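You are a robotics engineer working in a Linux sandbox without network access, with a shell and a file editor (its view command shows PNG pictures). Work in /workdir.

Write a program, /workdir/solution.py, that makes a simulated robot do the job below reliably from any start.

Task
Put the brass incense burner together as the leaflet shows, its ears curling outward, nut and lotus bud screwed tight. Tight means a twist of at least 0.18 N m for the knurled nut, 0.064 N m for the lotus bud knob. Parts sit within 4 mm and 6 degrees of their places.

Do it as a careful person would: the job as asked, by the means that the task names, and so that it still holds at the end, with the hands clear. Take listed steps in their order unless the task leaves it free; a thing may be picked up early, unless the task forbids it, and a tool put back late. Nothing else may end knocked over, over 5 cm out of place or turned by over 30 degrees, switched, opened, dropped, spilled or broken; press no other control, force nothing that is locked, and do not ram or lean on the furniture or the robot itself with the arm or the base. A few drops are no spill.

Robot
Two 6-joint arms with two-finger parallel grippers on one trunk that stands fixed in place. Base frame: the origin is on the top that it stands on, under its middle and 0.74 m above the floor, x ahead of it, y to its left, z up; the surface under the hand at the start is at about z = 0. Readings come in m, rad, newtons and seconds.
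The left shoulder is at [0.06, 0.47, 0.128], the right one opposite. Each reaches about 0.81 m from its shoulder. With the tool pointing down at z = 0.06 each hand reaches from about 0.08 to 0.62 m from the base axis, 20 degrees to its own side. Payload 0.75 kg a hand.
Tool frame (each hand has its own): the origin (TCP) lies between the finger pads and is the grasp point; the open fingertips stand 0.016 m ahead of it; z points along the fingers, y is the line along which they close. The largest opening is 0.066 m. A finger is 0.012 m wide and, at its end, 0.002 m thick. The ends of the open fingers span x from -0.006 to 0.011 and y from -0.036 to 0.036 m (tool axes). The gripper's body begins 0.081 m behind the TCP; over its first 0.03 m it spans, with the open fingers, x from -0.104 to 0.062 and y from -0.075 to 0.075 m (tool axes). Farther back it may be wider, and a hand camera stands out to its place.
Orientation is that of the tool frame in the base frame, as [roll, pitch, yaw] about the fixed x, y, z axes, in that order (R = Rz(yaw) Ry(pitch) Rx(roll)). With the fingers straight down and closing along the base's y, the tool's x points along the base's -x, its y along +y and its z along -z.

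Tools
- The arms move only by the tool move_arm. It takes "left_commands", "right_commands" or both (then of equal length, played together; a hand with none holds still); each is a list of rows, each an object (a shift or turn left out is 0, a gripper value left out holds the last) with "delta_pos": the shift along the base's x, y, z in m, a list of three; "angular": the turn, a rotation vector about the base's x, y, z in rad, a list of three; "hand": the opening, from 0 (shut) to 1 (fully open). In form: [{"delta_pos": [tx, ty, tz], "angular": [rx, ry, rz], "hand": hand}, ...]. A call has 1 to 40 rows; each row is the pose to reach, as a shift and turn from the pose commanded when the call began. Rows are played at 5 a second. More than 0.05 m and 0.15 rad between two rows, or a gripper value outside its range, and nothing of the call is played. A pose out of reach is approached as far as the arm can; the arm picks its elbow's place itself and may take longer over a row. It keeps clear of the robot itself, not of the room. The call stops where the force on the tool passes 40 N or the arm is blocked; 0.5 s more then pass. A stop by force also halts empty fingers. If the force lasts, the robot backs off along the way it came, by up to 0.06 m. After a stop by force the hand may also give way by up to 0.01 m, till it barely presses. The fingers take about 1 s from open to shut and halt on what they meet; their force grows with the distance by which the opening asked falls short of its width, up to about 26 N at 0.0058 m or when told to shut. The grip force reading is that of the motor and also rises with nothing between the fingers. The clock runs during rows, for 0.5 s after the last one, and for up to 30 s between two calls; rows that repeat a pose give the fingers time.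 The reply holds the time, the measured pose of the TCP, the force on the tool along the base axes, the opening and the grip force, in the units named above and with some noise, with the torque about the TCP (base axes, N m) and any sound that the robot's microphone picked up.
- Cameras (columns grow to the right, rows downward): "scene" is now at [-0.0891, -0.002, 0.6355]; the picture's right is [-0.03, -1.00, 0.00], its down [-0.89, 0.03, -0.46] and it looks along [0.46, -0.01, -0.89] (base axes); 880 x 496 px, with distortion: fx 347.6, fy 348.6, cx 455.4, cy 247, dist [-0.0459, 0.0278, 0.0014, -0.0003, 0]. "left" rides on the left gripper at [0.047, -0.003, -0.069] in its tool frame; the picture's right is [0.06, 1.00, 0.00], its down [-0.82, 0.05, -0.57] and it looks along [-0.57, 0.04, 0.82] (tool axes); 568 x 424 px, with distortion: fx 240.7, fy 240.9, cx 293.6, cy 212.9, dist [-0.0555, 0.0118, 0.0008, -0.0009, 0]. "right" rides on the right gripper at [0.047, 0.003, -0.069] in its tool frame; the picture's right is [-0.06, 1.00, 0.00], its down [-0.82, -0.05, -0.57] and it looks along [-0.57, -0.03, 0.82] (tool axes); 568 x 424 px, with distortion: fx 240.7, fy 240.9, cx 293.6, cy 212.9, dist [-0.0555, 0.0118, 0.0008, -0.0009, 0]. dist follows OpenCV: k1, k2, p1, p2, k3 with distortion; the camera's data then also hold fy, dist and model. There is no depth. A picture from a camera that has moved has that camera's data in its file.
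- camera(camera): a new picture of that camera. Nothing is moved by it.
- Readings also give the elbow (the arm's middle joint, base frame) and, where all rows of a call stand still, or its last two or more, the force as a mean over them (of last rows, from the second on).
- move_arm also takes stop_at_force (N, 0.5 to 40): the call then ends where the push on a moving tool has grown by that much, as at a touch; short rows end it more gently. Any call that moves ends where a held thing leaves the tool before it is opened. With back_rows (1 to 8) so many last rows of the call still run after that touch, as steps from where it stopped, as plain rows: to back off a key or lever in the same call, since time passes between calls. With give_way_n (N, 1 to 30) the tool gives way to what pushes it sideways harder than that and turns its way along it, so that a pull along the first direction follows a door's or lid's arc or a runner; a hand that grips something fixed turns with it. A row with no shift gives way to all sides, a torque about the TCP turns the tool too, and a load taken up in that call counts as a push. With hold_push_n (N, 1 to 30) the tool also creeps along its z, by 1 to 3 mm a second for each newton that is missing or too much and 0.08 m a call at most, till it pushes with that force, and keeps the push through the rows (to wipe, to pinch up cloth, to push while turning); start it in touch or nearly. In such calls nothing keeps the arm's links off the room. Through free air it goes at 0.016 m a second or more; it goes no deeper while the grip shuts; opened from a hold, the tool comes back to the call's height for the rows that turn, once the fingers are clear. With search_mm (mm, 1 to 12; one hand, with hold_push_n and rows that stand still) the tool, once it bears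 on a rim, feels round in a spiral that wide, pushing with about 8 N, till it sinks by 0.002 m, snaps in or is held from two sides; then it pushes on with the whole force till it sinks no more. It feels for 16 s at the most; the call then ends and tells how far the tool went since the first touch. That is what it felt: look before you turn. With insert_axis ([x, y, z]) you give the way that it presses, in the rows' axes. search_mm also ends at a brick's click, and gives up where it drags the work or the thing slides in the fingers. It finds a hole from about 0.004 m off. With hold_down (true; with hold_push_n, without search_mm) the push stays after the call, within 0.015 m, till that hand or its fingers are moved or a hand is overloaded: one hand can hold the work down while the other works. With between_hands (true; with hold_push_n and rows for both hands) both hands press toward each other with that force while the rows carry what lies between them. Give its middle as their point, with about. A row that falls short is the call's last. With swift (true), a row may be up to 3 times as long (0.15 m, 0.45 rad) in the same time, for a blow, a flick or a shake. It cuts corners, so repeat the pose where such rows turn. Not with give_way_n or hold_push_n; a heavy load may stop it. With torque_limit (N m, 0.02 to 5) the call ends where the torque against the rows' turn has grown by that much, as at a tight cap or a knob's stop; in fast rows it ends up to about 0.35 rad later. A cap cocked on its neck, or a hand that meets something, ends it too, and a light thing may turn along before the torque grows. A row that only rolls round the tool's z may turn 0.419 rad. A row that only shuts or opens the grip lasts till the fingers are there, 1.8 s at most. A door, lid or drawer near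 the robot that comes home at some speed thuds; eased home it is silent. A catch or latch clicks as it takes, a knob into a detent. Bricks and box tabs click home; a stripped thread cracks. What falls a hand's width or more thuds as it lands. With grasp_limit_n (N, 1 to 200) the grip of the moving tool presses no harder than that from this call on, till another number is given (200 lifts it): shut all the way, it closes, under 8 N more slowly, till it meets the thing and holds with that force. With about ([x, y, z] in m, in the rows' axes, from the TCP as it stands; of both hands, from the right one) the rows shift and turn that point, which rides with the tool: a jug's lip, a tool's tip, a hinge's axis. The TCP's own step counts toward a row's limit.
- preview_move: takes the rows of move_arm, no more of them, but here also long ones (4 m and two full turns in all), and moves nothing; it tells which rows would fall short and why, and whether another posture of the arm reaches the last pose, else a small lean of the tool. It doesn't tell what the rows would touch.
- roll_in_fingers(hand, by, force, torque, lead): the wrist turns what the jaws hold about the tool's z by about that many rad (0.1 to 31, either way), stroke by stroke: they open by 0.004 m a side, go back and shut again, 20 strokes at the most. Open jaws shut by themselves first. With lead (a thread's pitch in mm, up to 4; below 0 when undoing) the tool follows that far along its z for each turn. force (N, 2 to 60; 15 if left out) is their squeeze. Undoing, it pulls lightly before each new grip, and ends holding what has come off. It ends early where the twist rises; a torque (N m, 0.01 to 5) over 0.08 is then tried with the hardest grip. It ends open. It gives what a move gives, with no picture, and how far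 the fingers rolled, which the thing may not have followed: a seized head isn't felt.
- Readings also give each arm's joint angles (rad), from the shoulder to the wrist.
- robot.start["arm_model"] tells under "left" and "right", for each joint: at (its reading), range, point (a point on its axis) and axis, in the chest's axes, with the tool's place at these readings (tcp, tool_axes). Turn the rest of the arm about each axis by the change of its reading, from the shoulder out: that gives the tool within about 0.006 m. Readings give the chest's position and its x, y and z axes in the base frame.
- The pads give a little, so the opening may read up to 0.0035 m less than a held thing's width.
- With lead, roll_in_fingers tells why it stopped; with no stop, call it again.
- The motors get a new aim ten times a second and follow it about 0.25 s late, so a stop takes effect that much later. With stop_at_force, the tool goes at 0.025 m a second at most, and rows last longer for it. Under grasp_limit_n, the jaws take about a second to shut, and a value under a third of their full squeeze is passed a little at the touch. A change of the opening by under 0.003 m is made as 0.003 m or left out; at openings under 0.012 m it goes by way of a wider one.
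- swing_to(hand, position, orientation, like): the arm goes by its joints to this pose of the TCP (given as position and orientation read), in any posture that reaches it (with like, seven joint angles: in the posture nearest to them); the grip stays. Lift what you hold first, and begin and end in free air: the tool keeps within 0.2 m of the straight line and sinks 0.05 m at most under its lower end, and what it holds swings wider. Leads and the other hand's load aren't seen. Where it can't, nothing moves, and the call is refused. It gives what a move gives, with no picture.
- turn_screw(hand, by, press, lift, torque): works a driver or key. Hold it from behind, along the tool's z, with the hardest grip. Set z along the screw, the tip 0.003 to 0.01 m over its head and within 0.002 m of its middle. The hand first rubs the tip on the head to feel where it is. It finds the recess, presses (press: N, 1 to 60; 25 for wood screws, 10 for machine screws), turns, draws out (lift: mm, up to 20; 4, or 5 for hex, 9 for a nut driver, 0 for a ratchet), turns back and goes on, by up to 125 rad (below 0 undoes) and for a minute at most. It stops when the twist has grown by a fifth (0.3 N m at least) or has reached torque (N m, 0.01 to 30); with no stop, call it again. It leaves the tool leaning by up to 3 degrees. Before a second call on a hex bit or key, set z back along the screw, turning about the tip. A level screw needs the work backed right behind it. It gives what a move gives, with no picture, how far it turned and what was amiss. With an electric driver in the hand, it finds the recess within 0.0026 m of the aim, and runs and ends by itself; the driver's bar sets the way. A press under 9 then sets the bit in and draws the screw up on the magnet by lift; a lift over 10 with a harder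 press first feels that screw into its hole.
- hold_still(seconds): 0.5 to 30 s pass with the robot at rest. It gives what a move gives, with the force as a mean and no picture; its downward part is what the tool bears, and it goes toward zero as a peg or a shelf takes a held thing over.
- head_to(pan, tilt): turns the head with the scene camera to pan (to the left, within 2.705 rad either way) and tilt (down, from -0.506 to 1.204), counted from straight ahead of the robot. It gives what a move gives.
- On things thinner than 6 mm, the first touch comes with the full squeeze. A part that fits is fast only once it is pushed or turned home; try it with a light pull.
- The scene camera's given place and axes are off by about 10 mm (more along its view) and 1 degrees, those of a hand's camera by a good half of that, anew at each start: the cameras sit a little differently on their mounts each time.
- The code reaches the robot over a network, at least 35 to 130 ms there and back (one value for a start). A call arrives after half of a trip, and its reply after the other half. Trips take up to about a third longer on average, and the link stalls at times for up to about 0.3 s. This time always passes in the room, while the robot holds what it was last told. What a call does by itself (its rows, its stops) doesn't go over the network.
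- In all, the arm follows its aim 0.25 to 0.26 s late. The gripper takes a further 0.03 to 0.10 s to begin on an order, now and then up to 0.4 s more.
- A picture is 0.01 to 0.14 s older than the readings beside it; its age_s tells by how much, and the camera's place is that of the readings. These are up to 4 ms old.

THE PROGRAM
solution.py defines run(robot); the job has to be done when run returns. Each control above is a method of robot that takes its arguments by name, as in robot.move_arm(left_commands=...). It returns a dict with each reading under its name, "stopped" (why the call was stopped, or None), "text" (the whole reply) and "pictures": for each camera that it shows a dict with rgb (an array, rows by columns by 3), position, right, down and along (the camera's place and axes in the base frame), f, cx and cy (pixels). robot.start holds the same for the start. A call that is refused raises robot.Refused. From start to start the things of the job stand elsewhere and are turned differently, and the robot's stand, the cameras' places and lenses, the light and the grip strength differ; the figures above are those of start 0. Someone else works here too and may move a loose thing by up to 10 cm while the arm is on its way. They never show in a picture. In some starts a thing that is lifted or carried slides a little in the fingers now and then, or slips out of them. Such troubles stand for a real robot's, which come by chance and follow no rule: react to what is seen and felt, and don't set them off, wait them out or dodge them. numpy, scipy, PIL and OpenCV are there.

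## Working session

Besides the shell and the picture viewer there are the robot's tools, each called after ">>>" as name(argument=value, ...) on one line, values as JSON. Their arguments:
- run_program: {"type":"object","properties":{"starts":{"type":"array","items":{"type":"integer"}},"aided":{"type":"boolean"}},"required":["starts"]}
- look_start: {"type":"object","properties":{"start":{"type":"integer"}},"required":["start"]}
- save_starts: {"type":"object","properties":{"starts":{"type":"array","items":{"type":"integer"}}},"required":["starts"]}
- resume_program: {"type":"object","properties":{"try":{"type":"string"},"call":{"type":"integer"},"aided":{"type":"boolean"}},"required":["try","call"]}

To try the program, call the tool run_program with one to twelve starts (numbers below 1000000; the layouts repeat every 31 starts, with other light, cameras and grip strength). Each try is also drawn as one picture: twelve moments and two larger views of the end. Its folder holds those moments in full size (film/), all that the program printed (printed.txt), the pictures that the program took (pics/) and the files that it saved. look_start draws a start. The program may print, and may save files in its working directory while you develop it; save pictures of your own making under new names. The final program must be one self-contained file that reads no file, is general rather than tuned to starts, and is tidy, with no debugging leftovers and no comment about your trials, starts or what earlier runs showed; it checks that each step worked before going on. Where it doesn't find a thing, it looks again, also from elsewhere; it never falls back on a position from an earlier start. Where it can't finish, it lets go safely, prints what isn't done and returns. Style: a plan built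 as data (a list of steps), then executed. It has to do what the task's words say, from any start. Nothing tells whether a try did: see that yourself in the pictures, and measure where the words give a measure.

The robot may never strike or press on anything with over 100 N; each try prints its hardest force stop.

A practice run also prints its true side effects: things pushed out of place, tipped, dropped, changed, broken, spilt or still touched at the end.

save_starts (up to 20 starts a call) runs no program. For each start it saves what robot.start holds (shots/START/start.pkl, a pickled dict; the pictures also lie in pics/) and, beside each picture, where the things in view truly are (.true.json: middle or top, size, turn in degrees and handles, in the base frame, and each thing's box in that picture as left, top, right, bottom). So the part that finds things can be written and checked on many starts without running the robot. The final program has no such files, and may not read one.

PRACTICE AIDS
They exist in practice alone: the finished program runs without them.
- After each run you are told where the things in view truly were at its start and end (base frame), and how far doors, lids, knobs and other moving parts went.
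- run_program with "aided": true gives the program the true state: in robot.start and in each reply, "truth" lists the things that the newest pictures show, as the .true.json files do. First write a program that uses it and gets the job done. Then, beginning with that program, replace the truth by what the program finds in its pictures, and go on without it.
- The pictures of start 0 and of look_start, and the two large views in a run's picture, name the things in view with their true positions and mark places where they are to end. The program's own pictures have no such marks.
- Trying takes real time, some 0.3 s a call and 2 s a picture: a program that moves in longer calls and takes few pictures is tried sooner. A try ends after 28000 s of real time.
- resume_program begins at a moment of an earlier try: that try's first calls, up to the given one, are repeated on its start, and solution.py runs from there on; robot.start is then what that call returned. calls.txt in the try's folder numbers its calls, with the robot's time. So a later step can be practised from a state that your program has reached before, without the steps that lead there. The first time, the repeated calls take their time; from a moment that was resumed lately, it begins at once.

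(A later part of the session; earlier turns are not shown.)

```bash
cd /workdir; mkdir -p tools view; cat > tools/lay.py <<'E'
import json,glob
names=None
import collections
D=collections.defaultdict(list)
for s in range(31):
    t=json.load(open(f'shots/{s}/pics/000_scene.true.json'))['things']
    for o in t: D[o['name']].append((s,o))
for n,l in D.items():
    print(n,len(l))
    for s,o in l: print('  ',s,o['centre'],o['size'],o['yaw'],o['tilt'])
E
python3 tools/lay.py
python3 - <<'E'
from PIL import Image
for k in range(3):
    W=Image.new('RGB',(880*2,496*3))
    for i in range(6):
        W.paste(Image.open(f'shots/{k*6+i}/pics/000_scene.png'),((i%2)*880,(i//2)*496))
    W.save(f'view/sc{k}.png')
E
```

```text
burner foot 31
   0 [0.181, -0.047, 0.04] [0.132, 0.132, 0.08] 111.0 0
   1 [0.229, 0.051, 0.04] [0.132, 0.132, 0.08] 95.0 0
   2 [0.213, 0.104, 0.04] [0.132, 0.132, 0.08] 106.0 0
   3 [0.289, -0.048, 0.04] [0.132, 0.132, 0.08] -96.0 0
   4 [0.156, -0.043, 0.04] [0.132, 0.132, 0.08] 47.0 0
   5 [0.275, -0.044, 0.04] [0.132, 0.132, 0.08] -86.0 0
   6 [0.184, -0.092, 0.04] [0.132, 0.132, 0.08] -97.0 0
   7 [0.269, -0.076, 0.04] [0.132, 0.132, 0.08] 8.0 0
   8 [0.411, -0.142, 0.04] [0.132, 0.132, 0.08] -180.0 0
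   9 [0.241, 0.045, 0.04] [0.132, 0.132, 0.08] 177.0 0
   10 [0.237, -0.05, 0.04] [0.132, 0.132, 0.08] -116.0 0
   11 [0.384, -0.054, 0.04] [0.132, 0.132, 0.08] -63.0 0
   12 [0.194, 0.054, 0.04] [0.132, 0.132, 0.08] 133.0 0
   13 [0.281, -0.042, 0.04] [0.132, 0.132, 0.08] -86.0 0
   14 [0.128, 0.046, 0.04] [0.132, 0.132, 0.08] 93.0 0
   15 [0.219, 0.116, 0.04] [0.132, 0.132, 0.08] -155.0 0
   16 [0.262, 0.074, 0.04] [0.132, 0.132, 0.08] 178.0 0
   17 [0.321, 0.061, 0.04] [0.132, 0.132, 0.08] -138.0 0
   18 [0.25, 0.107, 0.04] [0.132, 0.132, 0.08] -56.0 0
   19 [0.272, 0.042, 0.04] [0.132, 0.132, 0.08] -91.0 0
   20 [0.145, 0.008, 0.04] [0.132, 0.132, 0.08] 172.0 0
   21 [0.147, 0.104, 0.04] [0.132, 0.132, 0.08] -72.0 0
   22 [0.273, -0.109, 0.04] [0.132, 0.132, 0.08] 173.0 0
   23 [0.282, 0.13, 0.04] [0.132, 0.132, 0.08] 7.0 0
   24 [0.204, 0.022, 0.04] [0.132, 0.132, 0.08] -97.0 0
   25 [0.152, -0.016, 0.04] [0.132, 0.132, 0.08] -34.0 0
   26 [0.243, 0.058, 0.04] [0.132, 0.132, 0.08] 179.0 0
   27 [0.2, -0.065, 0.04] [0.132, 0.132, 0.08] -171.0 0
   28 [0.304, -0.071, 0.04] [0.132, 0.132, 0.08] -88.0 0
   29 [0.157, -0.054, 0.04] [0.132, 0.132, 0.08] 44.0 0
   30 [0.136, -0.227, 0.04] [0.132, 0.132, 0.08] 85.0 0
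burner stem 31
   0 [0.399, -0.427, 0.018] [0.05, 0.05, 0.036] 64.0 0
   1 [0.338, 0.167, 0.018] [0.05, 0.05, 0.036] -99.0 0
   2 [0.315, 0.308, 0.018] [0.05, 0.05, 0.036] -140.0 0
   3 [0.147, -0.097, 0.018] [0.05, 0.05, 0.036] 158.0 0
   4 [0.012, -0.318, 0.018] [0.05, 0.05, 0.036] 128.0 0
   5 [0.113, 0.011, 0.018] [0.05, 0.05, 0.036] 49.0 0
   6 [0.319, -0.001, 0.018] [0.05, 0.05, 0.036] -53.0 0
   7 [0.147, -0.098, 0.018] [0.05, 0.05, 0.036] 164.0 0
   8 [0.298, -0.368, 0.018] [0.05, 0.05, 0.036] -37.0 0
   9 [0.31, 0.177, 0.018] [0.05, 0.05, 0.036] -132.0 0
   10 [0.005, -0.299, 0.018] [0.05, 0.05, 0.036] 158.0 0
   11 [0.295, -0.219, 0.018] [0.05, 0.05, 0.036] -127.0 0
   12 [0.341, 0.379, 0.018] [0.05, 0.05, 0.036] -17.0 0
   13 [0.222, -0.199, 0.018] [0.05, 0.05, 0.036] -9.0 0
   14 [0.248, 0.135, 0.018] [0.05, 0.05, 0.036] -80.0 0
   15 [0.121, -0.245, 0.018] [0.05, 0.05, 0.036] -176.0 0
   16 [0.28, 0.224, 0.018] [0.05, 0.05, 0.036] 87.0 0
   17 [0.101, -0.073, 0.018] [0.05, 0.05, 0.036] -123.0 0
   18 [0.206, -0.069, 0.018] [0.05, 0.05, 0.036] -27.0 0
   19 [0.102, 0.091, 0.018] [0.05, 0.05, 0.036] -57.0 0
   20 [0.285, -0.056, 0.018] [0.05, 0.05, 0.036] -154.0 0
   21 [0.165, -0.137, 0.018] [0.05, 0.05, 0.036] -155.0 0
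   22 [0.154, -0.122, 0.018] [0.05, 0.05, 0.036] 1.0 0
   23 [0.121, 0.246, 0.018] [0.05, 0.05, 0.036] 78.0 0
   24 [0.381, -0.131, 0.018] [0.05, 0.05, 0.036] 28.0 0
   25 [0.157, -0.28, 0.018] [0.05, 0.05, 0.036] -100.0 0
   26 [0.165, 0.214, 0.018] [0.05, 0.05, 0.036] 98.0 0
   27 [0.186, -0.2, 0.018] [0.05, 0.05, 0.036] 176.0 0
   28 [0.266, -0.421, 0.018] [0.05, 0.05, 0.036] 44.0 0
   29 [0.186, 0.133, 0.018] [0.05, 0.05, 0.036] -51.0 0
   30 [0.19, 0.424, 0.018] [0.05, 0.05, 0.036] 2.0 0
burner bowl 31
   0 [0.182, 0.143, 0.028] [0.157, 0.112, 0.056] -93.0 0
   1 [0.233, -0.147, 0.028] [0.157, 0.112, 0.056] 43.0 0
   2 [0.131, -0.112, 0.028] [0.157, 0.112, 0.056] 88.0 0
   3 [0.141, 0.132, 0.028] [0.157, 0.112, 0.056] -12.0 0
   4 [0.168, 0.193, 0.028] [0.157, 0.112, 0.056] 14.0 0
   5 [0.298, 0.142, 0.028] [0.157, 0.112, 0.056] -90.0 0
   6 [0.156, 0.183, 0.028] [0.157, 0.112, 0.056] 1.0 0
   7 [0.134, 0.162, 0.028] [0.157, 0.112, 0.056] 91.0 0
   8 [0.154, 0.056, 0.028] [0.157, 0.112, 0.056] 169.0 0
   9 [0.191, -0.156, 0.028] [0.157, 0.112, 0.056] -60.0 0
   10 [0.171, 0.216, 0.028] [0.157, 0.112, 0.056] -34.0 0
   11 [0.44, 0.288, 0.028] [0.157, 0.112, 0.056] 134.0 0
   12 [0.175, -0.168, 0.028] [0.157, 0.112, 0.056] -106.0 0
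   13 [0.073, 0.171, 0.028] [0.157, 0.112, 0.056] -117.0 0
   14 [0.237, -0.143, 0.028] [0.157, 0.112, 0.056] -117.0 0
   15 [0.475, 0.401, 0.028] [0.157, 0.112, 0.056] -29.0 0
   16 [0.316, -0.149, 0.028] [0.157, 0.112, 0.056] 123.0 0
   17 [0.126, 0.269, 0.028] [0.157, 0.112, 0.056] -29.0 0
   18 [-0.005, 0.196, 0.028] [0.157, 0.112, 0.056] -105.0 0
   19 [0.414, 0.224, 0.028] [0.157, 0.112, 0.056] -148.0 0
   20 [0.006, 0.208, 0.028] [0.157, 0.112, 0.056] 26.0 0
   21 [0.316, -0.073, 0.028] [0.157, 0.112, 0.056] -14.0 0
   22 [0.351, 0.142, 0.028] [0.157, 0.112, 0.056] -115.0 0
   23 [-0.001, -0.271, 0.028] [0.157, 0.112, 0.056] -45.0 0
   24 [0.414, 0.363, 0.028] [0.157, 0.112, 0.056] 39.0 0
   25 [0.25, 0.181, 0.028] [0.157, 0.112, 0.056] 171.0 0
   26 [0.057, -0.153, 0.028] [0.157, 0.112, 0.056] 30.0 0
   27 [0.124, 0.155, 0.028] [0.157, 0.112, 0.056] 67.0 0
   28 [0.21, 0.092, 0.028] [0.157, 0.112, 0.056] 170.0 0
   29 [0.232, 0.281, 0.028] [0.157, 0.112, 0.056] 18.0 0
   30 [0.395, 0.044, 0.028] [0.157, 0.112, 0.056] -63.0 0
burner ear 62
   0 [0.187, 0.3, 0.05] [0.039, 0.011, 0.085] -102.0 1
   0 [0.204, 0.377, 0.05] [0.039, 0.011, 0.085] 78.0 1
   1 [0.348, -0.319, 0.05] [0.039, 0.011, 0.085] 109.0 1
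   1 [0.373, -0.393, 0.05] [0.039, 0.011, 0.085] -71.0 1
   2 [0.294, -0.246, 0.05] [0.039, 0.011, 0.085] 76.0 1
   2 [0.274, -0.322, 0.05] [0.039, 0.011, 0.085] -104.0 1
   3 [0.308, 0.164, 0.05] [0.039, 0.011, 0.085] -91.0 1
   3 [0.31, 0.242, 0.05] [0.039, 0.011, 0.085] 89.0 1
   4 [0.2, 0.319, 0.05] [0.039, 0.011, 0.085] -87.0 1
   4 [0.196, 0.396, 0.05] [0.039, 0.011, 0.085] 93.0 1
   5 [0.133, 0.236, 0.05] [0.039, 0.011, 0.085] -52.0 1
   5 [0.086, 0.299, 0.05] [0.039, 0.011, 0.085] 128.0 1
   6 [0.345, 0.338, 0.05] [0.039, 0.011, 0.085] -57.0 1
   6 [0.304, 0.405, 0.05] [0.039, 0.011, 0.085] 123.0 1
   7 [0.225, 0.307, 0.05] [0.039, 0.011, 0.085] -114.0 1
   7 [0.258, 0.377, 0.05] [0.039, 0.011, 0.085] 66.0 1
   8 [0.267, 0.193, 0.05] [0.039, 0.011, 0.085] -52.0 1
   8 [0.22, 0.255, 0.05] [0.039, 0.011, 0.085] 128.0 1
   9 [0.165, -0.302, 0.05] [0.039, 0.011, 0.085] 98.0 1
   9 [0.174, -0.38, 0.05] [0.039, 0.011, 0.085] -82.0 1
   10 [0.245, 0.391, 0.05] [0.039, 0.011, 0.085] -98.0 1
   10 [0.257, 0.468, 0.05] [0.039, 0.011, 0.085] 82.0 1
   11 [0.14, 0.166, 0.05] [0.039, 0.011, 0.085] -112.0 1
   11 [0.17, 0.238, 0.05] [0.039, 0.011, 0.085] 68.0 1
   12 [0.185, -0.323, 0.05] [0.039, 0.011, 0.085] 119.0 1
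   12 [0.221, -0.392, 0.05] [0.039, 0.011, 0.085] -61.0 1
   13 [0.258, 0.198, 0.05] [0.039, 0.011, 0.085] -80.0 1
   13 [0.246, 0.275, 0.05] [0.039, 0.011, 0.085] 100.0 1
   14 [0.304, -0.375, 0.05] [0.039, 0.011, 0.085] 74.0 1
   14 [0.282, -0.45, 0.05] [0.039, 0.011, 0.085] -106.0 1
   15 [0.321, 0.366, 0.05] [0.039, 0.011, 0.085] -86.0 1
   15 [0.317, 0.444, 0.05] [0.039, 0.011, 0.085] 94.0 1
   16 [0.279, -0.306, 0.05] [0.039, 0.011, 0.085] 70.0 1
   16 [0.251, -0.379, 0.05] [0.039, 0.011, 0.085] -110.0 1
   17 [0.335, 0.384, 0.05] [0.039, 0.011, 0.085] -90.0 1
   17 [0.335, 0.462, 0.05] [0.039, 0.011, 0.085] 90.0 1
   18 [0.298, 0.438, 0.05] [0.039, 0.011, 0.085] -84.0 1
   18 [0.291, 0.516, 0.05] [0.039, 0.011, 0.085] 96.0 1
   19 [0.167, 0.334, 0.05] [0.039, 0.011, 0.085] -111.0 1
   19 [0.196, 0.407, 0.05] [0.039, 0.011, 0.085] 69.0 1
   20 [0.295, 0.32, 0.05] [0.039, 0.011, 0.085] -112.0 1
   20 [0.325, 0.392, 0.05] [0.039, 0.011, 0.085] 68.0 1
   21 [0.267, -0.325, 0.05] [0.039, 0.011, 0.085] 68.0 1
   21 [0.236, -0.397, 0.05] [0.039, 0.011, 0.085] -112.0 1
   22 [0.218, 0.287, 0.05] [0.039, 0.011, 0.085] -95.0 1
   22 [0.226, 0.365, 0.05] [0.039, 0.011, 0.085] 85.0 1
   23 [0.211, -0.317, 0.05] [0.039, 0.011, 0.085] 120.0 1
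   23 [0.249, -0.385, 0.05] [0.039, 0.011, 0.085] -60.0 1
   24 [0.201, 0.422, 0.05] [0.039, 0.011, 0.085] -107.0 1
   24 [0.225, 0.497, 0.05] [0.039, 0.011, 0.085] 73.0 1
   25 [0.181, 0.332, 0.05] [0.039, 0.011, 0.085] -122.0 1
   25 [0.223, 0.397, 0.05] [0.039, 0.011, 0.085] 58.0 1
   26 [0.236, -0.261, 0.05] [0.039, 0.011, 0.085] 96.0 1
   26 [0.243, -0.338, 0.05] [0.039, 0.011, 0.085] -84.0 1
   27 [0.251, 0.294, 0.05] [0.039, 0.011, 0.085] -75.0 1
   27 [0.233, 0.37, 0.05] [0.039, 0.011, 0.085] 105.0 1
   28 [0.258, 0.342, 0.05] [0.039, 0.011, 0.085] -83.0 1
   28 [0.25, 0.42, 0.05] [0.039, 0.011, 0.085] 97.0 1
   29 [0.22, 0.401, 0.05] [0.039, 0.011, 0.085] -88.0 1
   29 [0.219, 0.479, 0.05] [0.039, 0.011, 0.085] 92.0 1
   30 [0.339, -0.224, 0.05] [0.039, 0.011, 0.085] 128.0 1
   30 [0.386, -0.287, 0.05] [0.039, 0.011, 0.085] -52.0 1
burner neck 31
   0 [0.337, -0.226, 0.014] [0.108, 0.108, 0.028] -102.0 0
   1 [0.046, 0.211, 0.014] [0.108, 0.108, 0.028] -107.0 0
   2 [0.039, 0.148, 0.014] [0.108, 0.108, 0.028] 99.0 0
   3 [0.34, -0.337, 0.014] [0.108, 0.108, 0.028] 34.0 0
   4 [0.331, -0.198, 0.014] [0.108, 0.108, 0.028] -76.0 0
   5 [0.276, -0.31, 0.014] [0.108, 0.108, 0.028] 128.0 0
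   6 [0.453, -0.315, 0.014] [0.108, 0.108, 0.028] -162.0 0
   7 [0.374, -0.238, 0.014] [0.108, 0.108, 0.028] -22.0 0
   8 [0.189, -0.182, 0.014] [0.108, 0.108, 0.028] 175.0 0
   9 [0.103, 0.259, 0.014] [0.108, 0.108, 0.028] 141.0 0
   10 [0.37, -0.263, 0.014] [0.108, 0.108, 0.028] -90.0 0
   11 [0.373, -0.344, 0.014] [0.108, 0.108, 0.028] -14.0 0
   12 [0.005, 0.268, 0.014] [0.108, 0.108, 0.028] -161.0 0
   13 [0.279, -0.347, 0.014] [0.108, 0.108, 0.028] -105.0 0
   14 [0.036, 0.225, 0.014] [0.108, 0.108, 0.028] -75.0 0
   15 [0.286, -0.162, 0.014] [0.108, 0.108, 0.028] -88.0 0
   16 [0.028, 0.258, 0.014] [0.108, 0.108, 0.028] -86.0 0
   17 [0.371, -0.141, 0.014] [0.108, 0.108, 0.028] -38.0 0
   18 [0.358, -0.209, 0.014] [0.108, 0.108, 0.028] -28.0 0
   19 [0.432, -0.184, 0.014] [0.108, 0.108, 0.028] 167.0 0
   20 [0.205, -0.198, 0.014] [0.108, 0.108, 0.028] -109.0 0
   21 [0.077, 0.307, 0.014] [0.108, 0.108, 0.028] -20.0 0
   22 [0.27, -0.418, 0.014] [0.108, 0.108, 0.028] -177.0 0
   23 [-0.002, 0.251, 0.014] [0.108, 0.108, 0.028] -73.0 0
   24 [0.112, -0.307, 0.014] [0.108, 0.108, 0.028] 142.0 0
   25 [0.364, -0.19, 0.014] [0.108, 0.108, 0.028] 170.0 0
   26 [0.033, 0.165, 0.014] [0.108, 0.108, 0.028] 147.0 0
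   27 [0.416, -0.205, 0.014] [0.108, 0.108, 0.028] 129.0 0
   28 [0.333, -0.263, 0.014] [0.108, 0.108, 0.028] -105.0 0
   29 [0.394, -0.183, 0.014] [0.108, 0.108, 0.028] -32.0 0
   30 [0.039, 0.237, 0.014] [0.108, 0.108, 0.028] 104.0 0
copper ash cup 31
   0 [0.282, -0.368, 0.018] [0.055, 0.055, 0.036] 109.0 0
   1 [0.285, 0.342, 0.018] [0.055, 0.055, 0.036] 11.0 0
   2 [0.172, 0.353, 0.018] [0.055, 0.055, 0.036] 72.0 0
   3 [0.154, -0.32, 0.018] [0.055, 0.055, 0.036] 57.0 0
   4 [0.199, -0.208, 0.018] [0.055, 0.055, 0.036] 45.0 0
   5 [0.289, -0.477, 0.018] [0.055, 0.055, 0.036] -119.0 0
   6 [0.253, -0.248, 0.018] [0.055, 0.055, 0.036] 34.0 0
   7 [0.416, -0.379, 0.018] [0.055, 0.055, 0.036] -169.0 0
   8 [0.199, -0.306, 0.018] [0.055, 0.055, 0.036] 170.0 0
   9 [0.389, 0.314, 0.018] [0.055, 0.055, 0.036] -21.0 0
   10 [0.291, -0.374, 0.018] [0.055, 0.055, 0.036] 156.0 0
   11 [0.188, -0.005, 0.018] [0.055, 0.055, 0.036] 60.0 0
   12 [0.156, 0.316, 0.018] [0.055, 0.055, 0.036] 105.0 0
   13 [0.122, -0.03, 0.018] [0.055, 0.055, 0.036] -130.0 0
   14 [0.209, 0.403, 0.018] [0.055, 0.055, 0.036] 73.0 0
   15 [0.217, -0.295, 0.018] [0.055, 0.055, 0.036] -13.0 0
   16 [0.197, 0.421, 0.018] [0.055, 0.055, 0.036] 48.0 0
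   17 [0.207, -0.192, 0.018] [0.055, 0.055, 0.036] 60.0 0
   18 [0.186, -0.286, 0.018] [0.055, 0.055, 0.036] -19.0 0
   19 [0.086, -0.261, 0.018] [0.055, 0.055, 0.036] -175.0 0
   20 [0.36, -0.373, 0.018] [0.055, 0.055, 0.036] 57.0 0
   21 [0.226, 0.409, 0.018] [0.055, 0.055, 0.036] -105.0 0
   22 [0.097, -0.287, 0.018] [0.055, 0.055, 0.036] 145.0 0
   23 [0.285, 0.442, 0.018] [0.055, 0.055, 0.036] 85.0 0
   24 [0.283, -0.277, 0.018] [0.055, 0.055, 0.036] -81.0 0
   25 [0.425, -0.371, 0.018] [0.055, 0.055, 0.036] -86.0 0
   26 [0.224, 0.42, 0.018] [0.055, 0.055, 0.036] 135.0 0
   27 [0.271, -0.245, 0.018] [0.055, 0.055, 0.036] 66.0 0
   28 [0.063, -0.295, 0.018] [0.055, 0.055, 0.036] 0.0 0
   29 [0.169, -0.269, 0.018] [0.055, 0.055, 0.036] 118.0 0
   30 [0.167, 0.269, 0.018] [0.055, 0.055, 0.036] 140.0 0
burner lid 31
   0 [0.456, 0.251, 0.037] [0.072, 0.072, 0.073] 105.0 0
   1 [0.077, -0.137, 0.037] [0.072, 0.072, 0.073] 78.0 0
   2 [0.059, -0.269, 0.037] [0.072, 0.072, 0.073] 159.0 0
   3 [0.424, 0.198, 0.037] [0.072, 0.072, 0.073] -75.0 0
   4 [0.353, 0.228, 0.037] [0.072, 0.072, 0.073] -60.0 0
   5 [0.444, 0.199, 0.037] [0.072, 0.072, 0.073] 14.0 0
   6 [0.328, 0.152, 0.037] [0.072, 0.072, 0.073] -44.0 0
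   7 [0.296, 0.071, 0.037] [0.072, 0.072, 0.073] 97.0 0
   8 [0.478, 0.238, 0.037] [0.072, 0.072, 0.073] -113.0 0
   9 [-0.03, -0.21, 0.037] [0.072, 0.072, 0.073] -160.0 0
   10 [0.331, 0.225, 0.037] [0.072, 0.072, 0.073] -71.0 0
   11 [0.337, 0.096, 0.037] [0.072, 0.072, 0.073] 174.0 0
   12 [-0.048, -0.138, 0.037] [0.072, 0.072, 0.073] -86.0 0
   13 [0.392, 0.203, 0.037] [0.072, 0.072, 0.073] -42.0 0
   14 [-0.068, -0.227, 0.037] [0.072, 0.072, 0.073] 62.0 0
   15 [0.406, 0.193, 0.037] [0.072, 0.072, 0.073] 168.0 0
   16 [0.117, -0.115, 0.037] [0.072, 0.072, 0.073] 180.0 0
   17 [0.393, 0.231, 0.037] [0.072, 0.072, 0.073] -130.0 0
   18 [0.406, 0.255, 0.037] [0.072, 0.072, 0.073] 115.0 0
   19 [0.35, 0.412, 0.037] [0.072, 0.072, 0.073] 12.0 0
   20 [0.311, 0.119, 0.037] [0.072, 0.072, 0.073] -75.0 0
   21 [-0.003, -0.192, 0.037] [0.072, 0.072, 0.073] -31.0 0
   22 [0.449, -0.25, 0.037] [0.072, 0.072, 0.073] 47.0 0
   23 [-0.046, -0.111, 0.037] [0.072, 0.072, 0.073] -179.0 0
   24 [0.252, 0.284, 0.037] [0.072, 0.072, 0.073] 80.0 0
   25 [0.409, 0.161, 0.037] [0.072, 0.072, 0.073] 128.0 0
   26 [0.314, -0.124, 0.037] [0.072, 0.072, 0.073] -129.0 0
   27 [0.363, 0.147, 0.037] [0.072, 0.072, 0.073] 22.0 0
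   28 [0.464, 0.052, 0.037] [0.072, 0.072, 0.073] 30.0 0
   29 [0.425, 0.27, 0.037] [0.072, 0.072, 0.073] 102.0 0
   30 [0.143, 0.04, 0.037] [0.072, 0.072, 0.073] -100.0 0
knurled nut 31
   0 [0.108, -0.239, 0.013] [0.027, 0.027, 0.039] -2.0 90
   1 [0.17, 0.173, 0.013] [0.027, 0.027, 0.039] -153.0 90
   2 [0.032, 0.343, 0.013] [0.027, 0.027, 0.039] 111.0 90
   3 [0.18, 0.016, 0.013] [0.027, 0.027, 0.039] -65.0 90
   4 [0.33, 0.016, 0.013] [0.027, 0.027, 0.039] 35.0 90
   5 [0.112, -0.107, 0.013] [0.027, 0.027, 0.039] 153.0 90
   6 [0.288, -0.354, 0.013] [0.027, 0.027, 0.039] -115.0 90
   7 [0.158, 0.007, 0.013] [0.027, 0.027, 0.039] -107.0 90
   8 [0.032, -0.302, 0.013] [0.027, 0.027, 0.039] 44.0 90
   9 [0.38, 0.16, 0.013] [0.027, 0.027, 0.039] -79.0 90
   10 [0.081, -0.062, 0.013] [0.027, 0.027, 0.039] 143.0 90
   11 [0.196, -0.228, 0.013] [0.027, 0.027, 0.039] 75.0 90
   12 [0.228, 0.355, 0.013] [0.027, 0.027, 0.039] 8.0 90
   13 [0.298, -0.195, 0.013] [0.027, 0.027, 0.039] 104.0 90
   14 [0.079, 0.335, 0.013] [0.027, 0.027, 0.039] 170.0 90
   15 [0.074, 0.033, 0.013] [0.027, 0.027, 0.039] 98.0 90
   16 [0.178, 0.31, 0.013] [0.027, 0.027, 0.039] 175.0 90
   17 [0.292, -0.382, 0.013] [0.027, 0.027, 0.039] 152.0 90
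   18 [0.094, -0.019, 0.013] [0.027, 0.027, 0.039] -54.0 90
   19 [0.242, -0.073, 0.013] [0.027, 0.027, 0.039] -31.0 90
   20 [0.336, -0.173, 0.013] [0.027, 0.027, 0.039] -155.0 90
   21 [0.416, 0.238, 0.013] [0.027, 0.027, 0.039] 27.0 90
   22 [0.283, -0.257, 0.013] [0.027, 0.027, 0.039] 157.0 90
   23 [0.258, 0.28, 0.013] [0.027, 0.027, 0.039] -169.0 90
   24 [0.24, 0.164, 0.013] [0.027, 0.027, 0.039] 116.0 90
   25 [0.18, -0.173, 0.013] [0.027, 0.027, 0.039] -159.0 90
   26 [0.221, 0.287, 0.013] [0.027, 0.027, 0.039] -72.0 90
   27 [0.273, -0.347, 0.013] [0.027, 0.027, 0.039] -32.0 90
   28 [0.132, -0.101, 0.013] [0.027, 0.027, 0.039] -91.0 90
   29 [0.026, -0.202, 0.013] [0.027, 0.027, 0.039] 106.0 90
   30 [0.271, 0.24, 0.013] [0.027, 0.027, 0.039] 73.0 90
lotus bud knob 31
   0 [0.424, 0.134, 0.013] [0.027, 0.027, 0.042] -170.0 90
   1 [0.356, 0.084, 0.013] [0.027, 0.027, 0.042] -64.0 90
   2 [0.303, -0.045, 0.013] [0.027, 0.027, 0.042] 133.0 90
   3 [0.067, -0.129, 0.013] [0.027, 0.027, 0.042] 6.0 90
   4 [0.301, -0.299, 0.013] [0.027, 0.027, 0.042] -126.0 90
   5 [0.461, -0.025, 0.013] [0.027, 0.027, 0.042] 100.0 90
   6 [0.45, -0.118, 0.013] [0.027, 0.027, 0.042] 58.0 90
   7 [0.453, 0.188, 0.013] [0.027, 0.027, 0.042] -154.0 90
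   8 [0.186, -0.068, 0.013] [0.027, 0.027, 0.042] -34.0 90
   9 [0.049, 0.138, 0.013] [0.027, 0.027, 0.042] 112.0 90
   10 [0.171, -0.262, 0.013] [0.027, 0.027, 0.042] -1.0 90
   11 [0.205, -0.321, 0.013] [0.027, 0.027, 0.042] -90.0 90
   12 [0.181, 0.2, 0.013] [0.027, 0.027, 0.042] 6.0 90
   13 [0.279, 0.126, 0.013] [0.027, 0.027, 0.042] -74.0 90
   14 [0.249, 0.047, 0.013] [0.027, 0.027, 0.042] -95.0 90
   15 [0.451, -0.004, 0.013] [0.027, 0.027, 0.042] -149.0 90
   16 [0.205, 0.191, 0.013] [0.027, 0.027, 0.042] 123.0 90
   17 [0.098, 0.066, 0.013] [0.027, 0.027, 0.042] -54.0 90
   18 [0.298, 0.265, 0.013] [0.027, 0.027, 0.042] -171.0 90
   19 [0.195, 0.152, 0.013] [0.027, 0.027, 0.042] -100.0 90
   20 [0.324, 0.026, 0.013] [0.027, 0.027, 0.042] 19.0 90
   21 [0.306, 0.057, 0.013] [0.027, 0.027, 0.042] -69.0 90
   22 [0.178, 0.15, 0.013] [0.027, 0.027, 0.042] 21.0 90
   23 [0.236, -0.062, 0.013] [0.027, 0.027, 0.042] 179.0 90
   24 [0.337, 0.1, 0.013] [0.027, 0.027, 0.042] 89.0 90
   25 [0.31, -0.296, 0.013] [0.027, 0.027, 0.042] 30.0 90
   26 [0.204, -0.07, 0.013] [0.027, 0.027, 0.042] 107.0 90
   27 [0.366, -0.337, 0.013] [0.027, 0.027, 0.042] -154.0 90
   28 [0.365, 0.167, 0.013] [0.027, 0.027, 0.042] -84.0 90
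   29 [0.349, 0.155, 0.013] [0.027, 0.027, 0.042] -134.0 90
   30 [0.251, 0.156, 0.013] [0.027, 0.027, 0.042] -124.0 90
leaflet 18
   0 [0.58, -0.165, 0.133] [0.42, 0.193, 0.265] -94.0 0
   3 [0.592, -0.152, 0.133] [0.42, 0.193, 0.265] -92.0 0
   4 [0.552, 0.082, 0.133] [0.42, 0.193, 0.265] -88.0 0
   5 [0.647, -0.02, 0.133] [0.42, 0.193, 0.265] -91.0 0
   6 [0.623, 0.002, 0.133] [0.42, 0.193, 0.265] -99.0 0
   7 [0.611, 0.069, 0.133] [0.42, 0.193, 0.265] -87.0 0
   8 [0.618, -0.175, 0.133] [0.42, 0.193, 0.265] -85.0 0
   10 [0.564, -0.022, 0.133] [0.42, 0.193, 0.265] -94.0 0
   11 [0.638, -0.086, 0.133] [0.42, 0.193, 0.265] -94.0 0
   13 [0.567, -0.136, 0.133] [0.42, 0.193, 0.265] -76.0 0
   17 [0.626, -0.008, 0.133] [0.42, 0.193, 0.265] -93.0 0
   19 [0.652, 0.057, 0.133] [0.42, 0.193, 0.265] -87.0 0
   20 [0.542, 0.066, 0.133] [0.42, 0.193, 0.265] -107.0 0
   22 [0.636, -0.057, 0.133] [0.42, 0.193, 0.265] -93.0 0
   25 [0.581, -0.08, 0.133] [0.42, 0.193, 0.265] -90.0 0
   27 [0.629, 0.025, 0.133] [0.42, 0.193, 0.265] -90.0 0
   28 [0.653, -0.079, 0.133] [0.42, 0.193, 0.265] -89.0 0
   29 [0.612, -0.031, 0.133] [0.42, 0.193, 0.265] -85.0 0
ear stand 31
   0 [0.195, 0.339, 0.014] [0.12, 0.06, 0.028] -102.0 0
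   1 [0.36, -0.356, 0.014] [0.12, 0.06, 0.028] 109.0 0
   2 [0.284, -0.284, 0.014] [0.12, 0.06, 0.028] 76.0 0
   3 [0.309, 0.203, 0.014] [0.12, 0.06, 0.028] -91.0 0
   4 [0.198, 0.357, 0.014] [0.12, 0.06, 0.028] -87.0 0
   5 [0.11, 0.267, 0.014] [0.12, 0.06, 0.028] -52.0 0
   6 [0.324, 0.372, 0.014] [0.12, 0.06, 0.028] -57.0 0
   7 [0.242, 0.342, 0.014] [0.12, 0.06, 0.028] -114.0 0
   8 [0.243, 0.224, 0.014] [0.12, 0.06, 0.028] -52.0 0
   9 [0.17, -0.341, 0.014] [0.12, 0.06, 0.028] 98.0 0
   10 [0.251, 0.43, 0.014] [0.12, 0.06, 0.028] -98.0 0
   11 [0.155, 0.202, 0.014] [0.12, 0.06, 0.028] -112.0 0
   12 [0.203, -0.358, 0.014] [0.12, 0.06, 0.028] 119.0 0
   13 [0.252, 0.237, 0.014] [0.12, 0.06, 0.028] -80.0 0
   14 [0.293, -0.413, 0.014] [0.12, 0.06, 0.028] 74.0 0
   15 [0.319, 0.405, 0.014] [0.12, 0.06, 0.028] -86.0 0
   16 [0.265, -0.342, 0.014] [0.12, 0.06, 0.028] 70.0 0
   17 [0.335, 0.423, 0.014] [0.12, 0.06, 0.028] -90.0 0
   18 [0.294, 0.477, 0.014] [0.12, 0.06, 0.028] -84.0 0
   19 [0.182, 0.371, 0.014] [0.12, 0.06, 0.028] -111.0 0
   20 [0.31, 0.356, 0.014] [0.12, 0.06, 0.028] -112.0 0
   21 [0.252, -0.361, 0.014] [0.12, 0.06, 0.028] 68.0 0
   22 [0.222, 0.326, 0.014] [0.12, 0.06, 0.028] -95.0 0
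   23 [0.23, -0.351, 0.014] [0.12, 0.06, 0.028] 120.0 0
   24 [0.213, 0.459, 0.014] [0.12, 0.06, 0.028] -107.0 0
   25 [0.202, 0.364, 0.014] [0.12, 0.06, 0.028] -122.0 0
   26 [0.239, -0.299, 0.014] [0.12, 0.06, 0.028] 96.0 0
   27 [0.242, 0.332, 0.014] [0.12, 0.06, 0.028] -75.0 0
   28 [0.254, 0.381, 0.014] [0.12, 0.06, 0.028] -83.0 0
   29 [0.219, 0.44, 0.014] [0.12, 0.06, 0.028] -88.0 0
   30 [0.363, -0.255, 0.014] [0.12, 0.06, 0.028] 128.0 0
```

View /workdir/view/sc0.png

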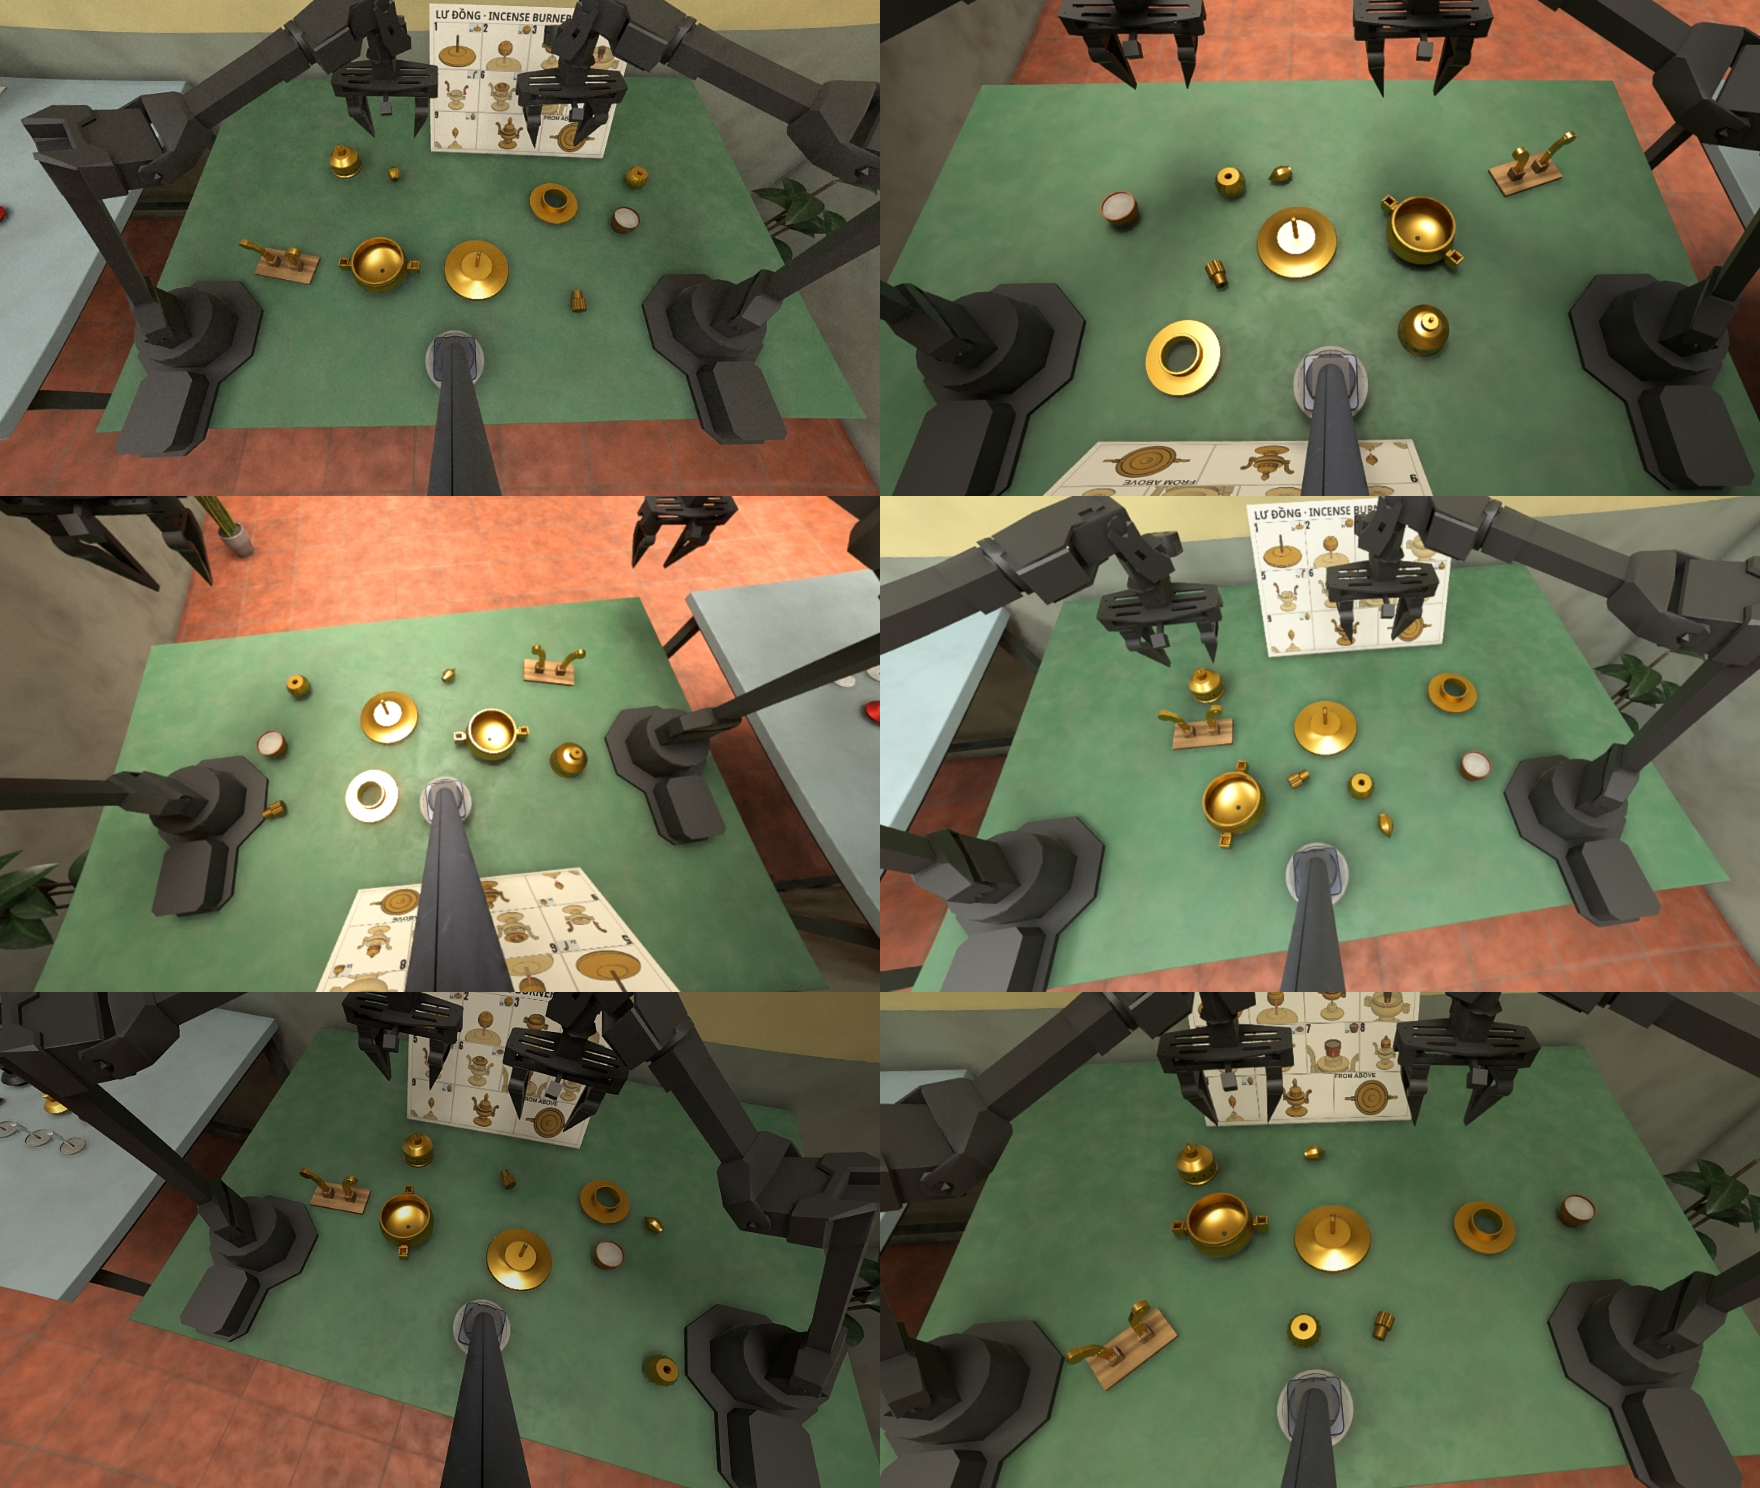

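>>> look_start(start=1)

```text
t: 0.0
left_position: [0.3579, 0.2171, 0.2305]
left_orientation: [3.134, -0.007, -3.141]
left_wrist_force: [0.1, -0.2, -0.3]
left_wrist_torque: [0.02, 0.0, 0.02]
left_gripper_width: 0.066
left_gripper_force: 0.0
left_joint angles: [0.703, 0.115, 0.0, 1.419, 0.0, 1.618, 0.703]
left_elbow: [0.131, 0.4102, 0.4189]
right_position: [0.34, -0.0996, 0.2296]
right_orientation: [-3.131, -0.007, -3.14]
right_wrist_force: [-0.5, 0.2, 0.7]
right_wrist_torque: [-0.02, 0.04, -0.01]
right_gripper_width: 0.066
right_gripper_force: 0.0
right_joint angles: [0.923, 0.396, 0.0, 1.016, 0.0, 1.742, 0.922]
right_elbow: [0.163, -0.334, 0.3823]
chest position: [-0.0, -0.0002, 0.1279]
chest axes: [[1.0, 0.0004, 0.0], [-0.0004, 1.0, 0.0], [0.0, 0.0, 1.0]]
head pan, tilt: [-0.019, 1.121]
pictures: runs/003_start1/pics/000_scene.png, runs/003_start1/pics/000_right.png, runs/003_start1/pics/000_left.png
```

```bash
cd /workdir; cat > solution.py <<'E'
import numpy as np, pickle
from scipy.spatial.transform import Rotation as Rot
def run(robot):
    st={'r':robot.start}
    cmd={h:(np.array(robot.start[h+'_position']),Rot.from_euler('xyz',robot.start[h+'_orientation'])) for h in('left','right')}
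    def go(h,p,R,hand=None):
        p0,R0=cmd[h]; d=np.array(p)-p0; w=(R*R0.inv()).as_rotvec()
        n=int(max(np.linalg.norm(d)/0.04,np.linalg.norm(w)/0.13))+1
        rows=[{'delta_pos':list(d*(i+1)/n),'angular':list(w*(i+1)/n)} for i in range(n)]
        rows+=rows[-1:]*2
        r=robot.move_arm(**{h+'_commands':rows}); cmd[h]=(np.array(p),R)
        print(h,p,r[h+'_position'],r['stopped'],list(r.get('pictures',{}).keys()))
        return r
    D=Rot.from_euler('xyz',[np.pi,0,np.pi])
    r=go('left',[0.25,0.3,0.25],D); print(r['text']); print({k:type(v) for k,v in r.items()})
    R=Rot.from_euler('y',-0.9)*D
    for y in(-0.04,-0.165,-0.29):
        for z in (0.27,0.19,0.12):
            go('right',[0.42+0.3*(z-0.12),y,z],R)
            robot.camera(camera='right')
    go('right',[0.25,-0.35,0.25],D)
    robot.head_to(pan=-0.24,tilt=0.65)
    r=robot.camera(camera='scene'); print(r['text'])
E
```

```text
(no output)
```

>>> run_program(starts=[0], aided=true)

```text
start 0: the program ran to its end; ended at 22 s after 22 calls; force stops 0; side effects: none; picture: runs/004_start0/film.png
truly, at the start (base frame, m): burner foot middle [0.181, -0.047, 0.04], turned 111.0 degrees; burner stem middle [0.399, -0.427, 0.018], turned 64.0 degrees; burner bowl middle [0.182, 0.143, 0.028], turned -93.0 degrees; burner ear middle [0.187, 0.3, 0.05], turned -102.0 degrees; burner ear middle [0.204, 0.377, 0.05], turned 78.0 degrees; burner neck middle [0.337, -0.226, 0.014], turned -102.0 degrees; copper ash cup middle [0.282, -0.368, 0.018], turned 109.0 degrees; burner lid middle [0.456, 0.251, 0.037], turned 105.0 degrees; knurled nut middle [0.108, -0.239, 0.013], turned -2.0 degrees; lotus bud knob middle [0.424, 0.134, 0.013], turned -170.0 degrees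; leaflet middle [0.58, -0.165, 0.133], turned -94.0 degrees; ear stand middle [0.195, 0.339, 0.014], turned -102.0 degrees
truly, at the end (base frame, m): burner foot middle [0.181, -0.047, 0.04], turned 111.0 degrees; burner stem middle [0.399, -0.427, 0.018], turned 64.0 degrees; burner bowl middle [0.182, 0.143, 0.028], turned -93.0 degrees; burner ear middle [0.187, 0.3, 0.05], turned -102.0 degrees; burner ear middle [0.204, 0.377, 0.05], turned 78.0 degrees; burner neck middle [0.337, -0.226, 0.014], turned -102.0 degrees; copper ash cup middle [0.282, -0.368, 0.018], turned 109.0 degrees; burner lid middle [0.456, 0.251, 0.037], turned 105.0 degrees; knurled nut middle [0.108, -0.239, 0.013], turned -2.0 degrees; lotus bud knob middle [0.424, 0.134, 0.013], turned -170.0 degrees; ear stand middle [0.195, 0.339, 0.014], turned -102.0 degrees; leaflet middle [0.58, -0.165, 0.133], turned -94.0 degrees
0.2525, 0.2996, 0.2537]
left_orientation: [-3.136, -0.002, -3.138]
left_wrist_force: [5.8, -7.7, 4.3]
left_mean force: [5.5, -5.72, 3.48]
left_wrist_torque: [-0.15, -0.28, 0.04]
left_gripper_width: 0.066
left_gripper_force: 0.0
left_joint angles: [0.721, -0.335, 0.0, 1.831, 0.005, 1.644, 0.723]
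left_elbow: [0.0279, 0.4979, 0.4312]
right_position: [0.3145, -0.1623, 0.2314]
right_orientation: [-3.133, -0.009, -3.14]
right_wrist_force: [-1.0, -1.1, -0.5]
right_mean force: [-0.86, -0.31, -0.59]
right_wrist_torque: [0.01, -0.09, -0.03]
right_gripper_width: 0.066
right_gripper_force: 0.1
right_joint angles: [0.88, 0.145, 0.0, 1.377, 0.002, 1.634, 0.878]
right_elbow: [0.125, -0.3911, 0.416]
left joints allow a turn about the tool's z of: [3.665, -2.269]
chest position: [-0.0001, -0.0001, 0.1279]
chest axes: [[1.0, 0.0, 0.0], [0.0, 1.0, 0.0], [0.0, 0.0, 1.0]]
head pan, tilt: [-0.028, 1.089]
{'stopped': <class 'NoneType'>, 'text': <class 'str'>, 't': <class 'float'>, 'left_position': <class 'list'>, 'left_orientation': <class 'list'>, 'left_wrist_force': <class 'list'>, 'left_mean force': <class 'list'>, 'left_wrist_torque': <class 'list'>, 'left_gripper_width': <class 'float'>, 'left_gripper_force': <class 'float'>, 'left_joint angles': <class 'list'>, 'left_elbow': <class 'list'>, 'right_position': <class 'list'>, 'right_orientation': <class 'list'>, 'right_wrist_force': <class 'list'>, 'right_mean force': <class 'list'>, 'right_wrist_torque': <class 'list'>, 'right_gripper_width': <class 'float'>, 'right_gripper_force': <class 'float'>, 'right_joint angles': <class 'list'>, 'right_elbow': <class 'list'>, "left joints allow a turn about the tool's z of": <class 'list'>, 'chest position': <class 'list'>, 'chest axes': <class 'list'>, 'head pan, tilt': <class 'list'>, 'truth': <class 'list'>, 'pictures': <class 'dict'>}
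right [0.46499999999999997, -0.04, 0.27] [0.4655, -0.0413, 0.2673] None []
right [0.441, -0.04, 0.19] [0.4416, -0.0406, 0.1702] None []
right [0.42, -0.04, 0.12] [0.4218, -0.0406, 0.1233] None []
right [0.46499999999999997, -0.165, 0.27] [0.4655, -0.1584, 0.2506] None []
right [0.441, -0.165, 0.19] [0.4418, -0.1643, 0.1819] None []
right [0.42, -0.165, 0.12] [0.4221, -0.1655, 0.1279] None []
right [0.46499999999999997, -0.29, 0.27] [0.4639, -0.2863, 0.2541] None []
right [0.441, -0.29, 0.19] [0.4425, -0.2916, 0.1874] None []
right [0.42, -0.29, 0.12] [0.4188, -0.2916, 0.1244] None []
right [0.25, -0.35, 0.25] [0.2495, -0.3499, 0.2492] None []
taken
```

```bash
cd /workdir; ls runs/004_start0 runs/004_start0/pics; cat runs/004_start0/calls.txt | cut -c1-200 | head -8; python3 - <<'E'
from PIL import Image
import glob
fs=sorted(glob.glob('runs/004_start0/pics/*right.png'))
print(fs)
fs=fs[-9:]
W=Image.new('RGB',(568*3,424*3))
for i,f in enumerate(fs):
    W.paste(Image.open(f).rotate(180),((i//3)*568,(i%3)*424))
W.save('view/a.png')
E
```

```text
runs/004_start0:
calls.txt
film
film.png
pics
printed.txt
solution.py

runs/004_start0/pics:
000_left.json
000_left.png
000_right.json
000_right.png
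000_scene.json
000_scene.png
003_right.json
003_right.png
006_right.json
006_right.png
008_right.json
008_right.png
010_right.json
010_right.png
013_right.json
013_right.png
015_right.json
015_right.png
017_right.json
017_right.png
020_right.json
020_right.png
022_right.json
022_right.png
026_scene.json
026_scene.png
1 2.2 s move_arm
2 4.5 s move_arm
3 4.6 s camera
4 6.2 s move_arm
5 6.2 s camera
6 7.6 s move_arm
7 7.7 s camera
8 9.8 s move_arm
['runs/004_start0/pics/000_right.png', 'runs/004_start0/pics/003_right.png', 'runs/004_start0/pics/006_right.png', 'runs/004_start0/pics/008_right.png', 'runs/004_start0/pics/010_right.png', 'runs/004_start0/pics/013_right.png', 'runs/004_start0/pics/015_right.png', 'runs/004_start0/pics/017_right.png', 'runs/004_start0/pics/020_right.png', 'runs/004_start0/pics/022_right.png']
```

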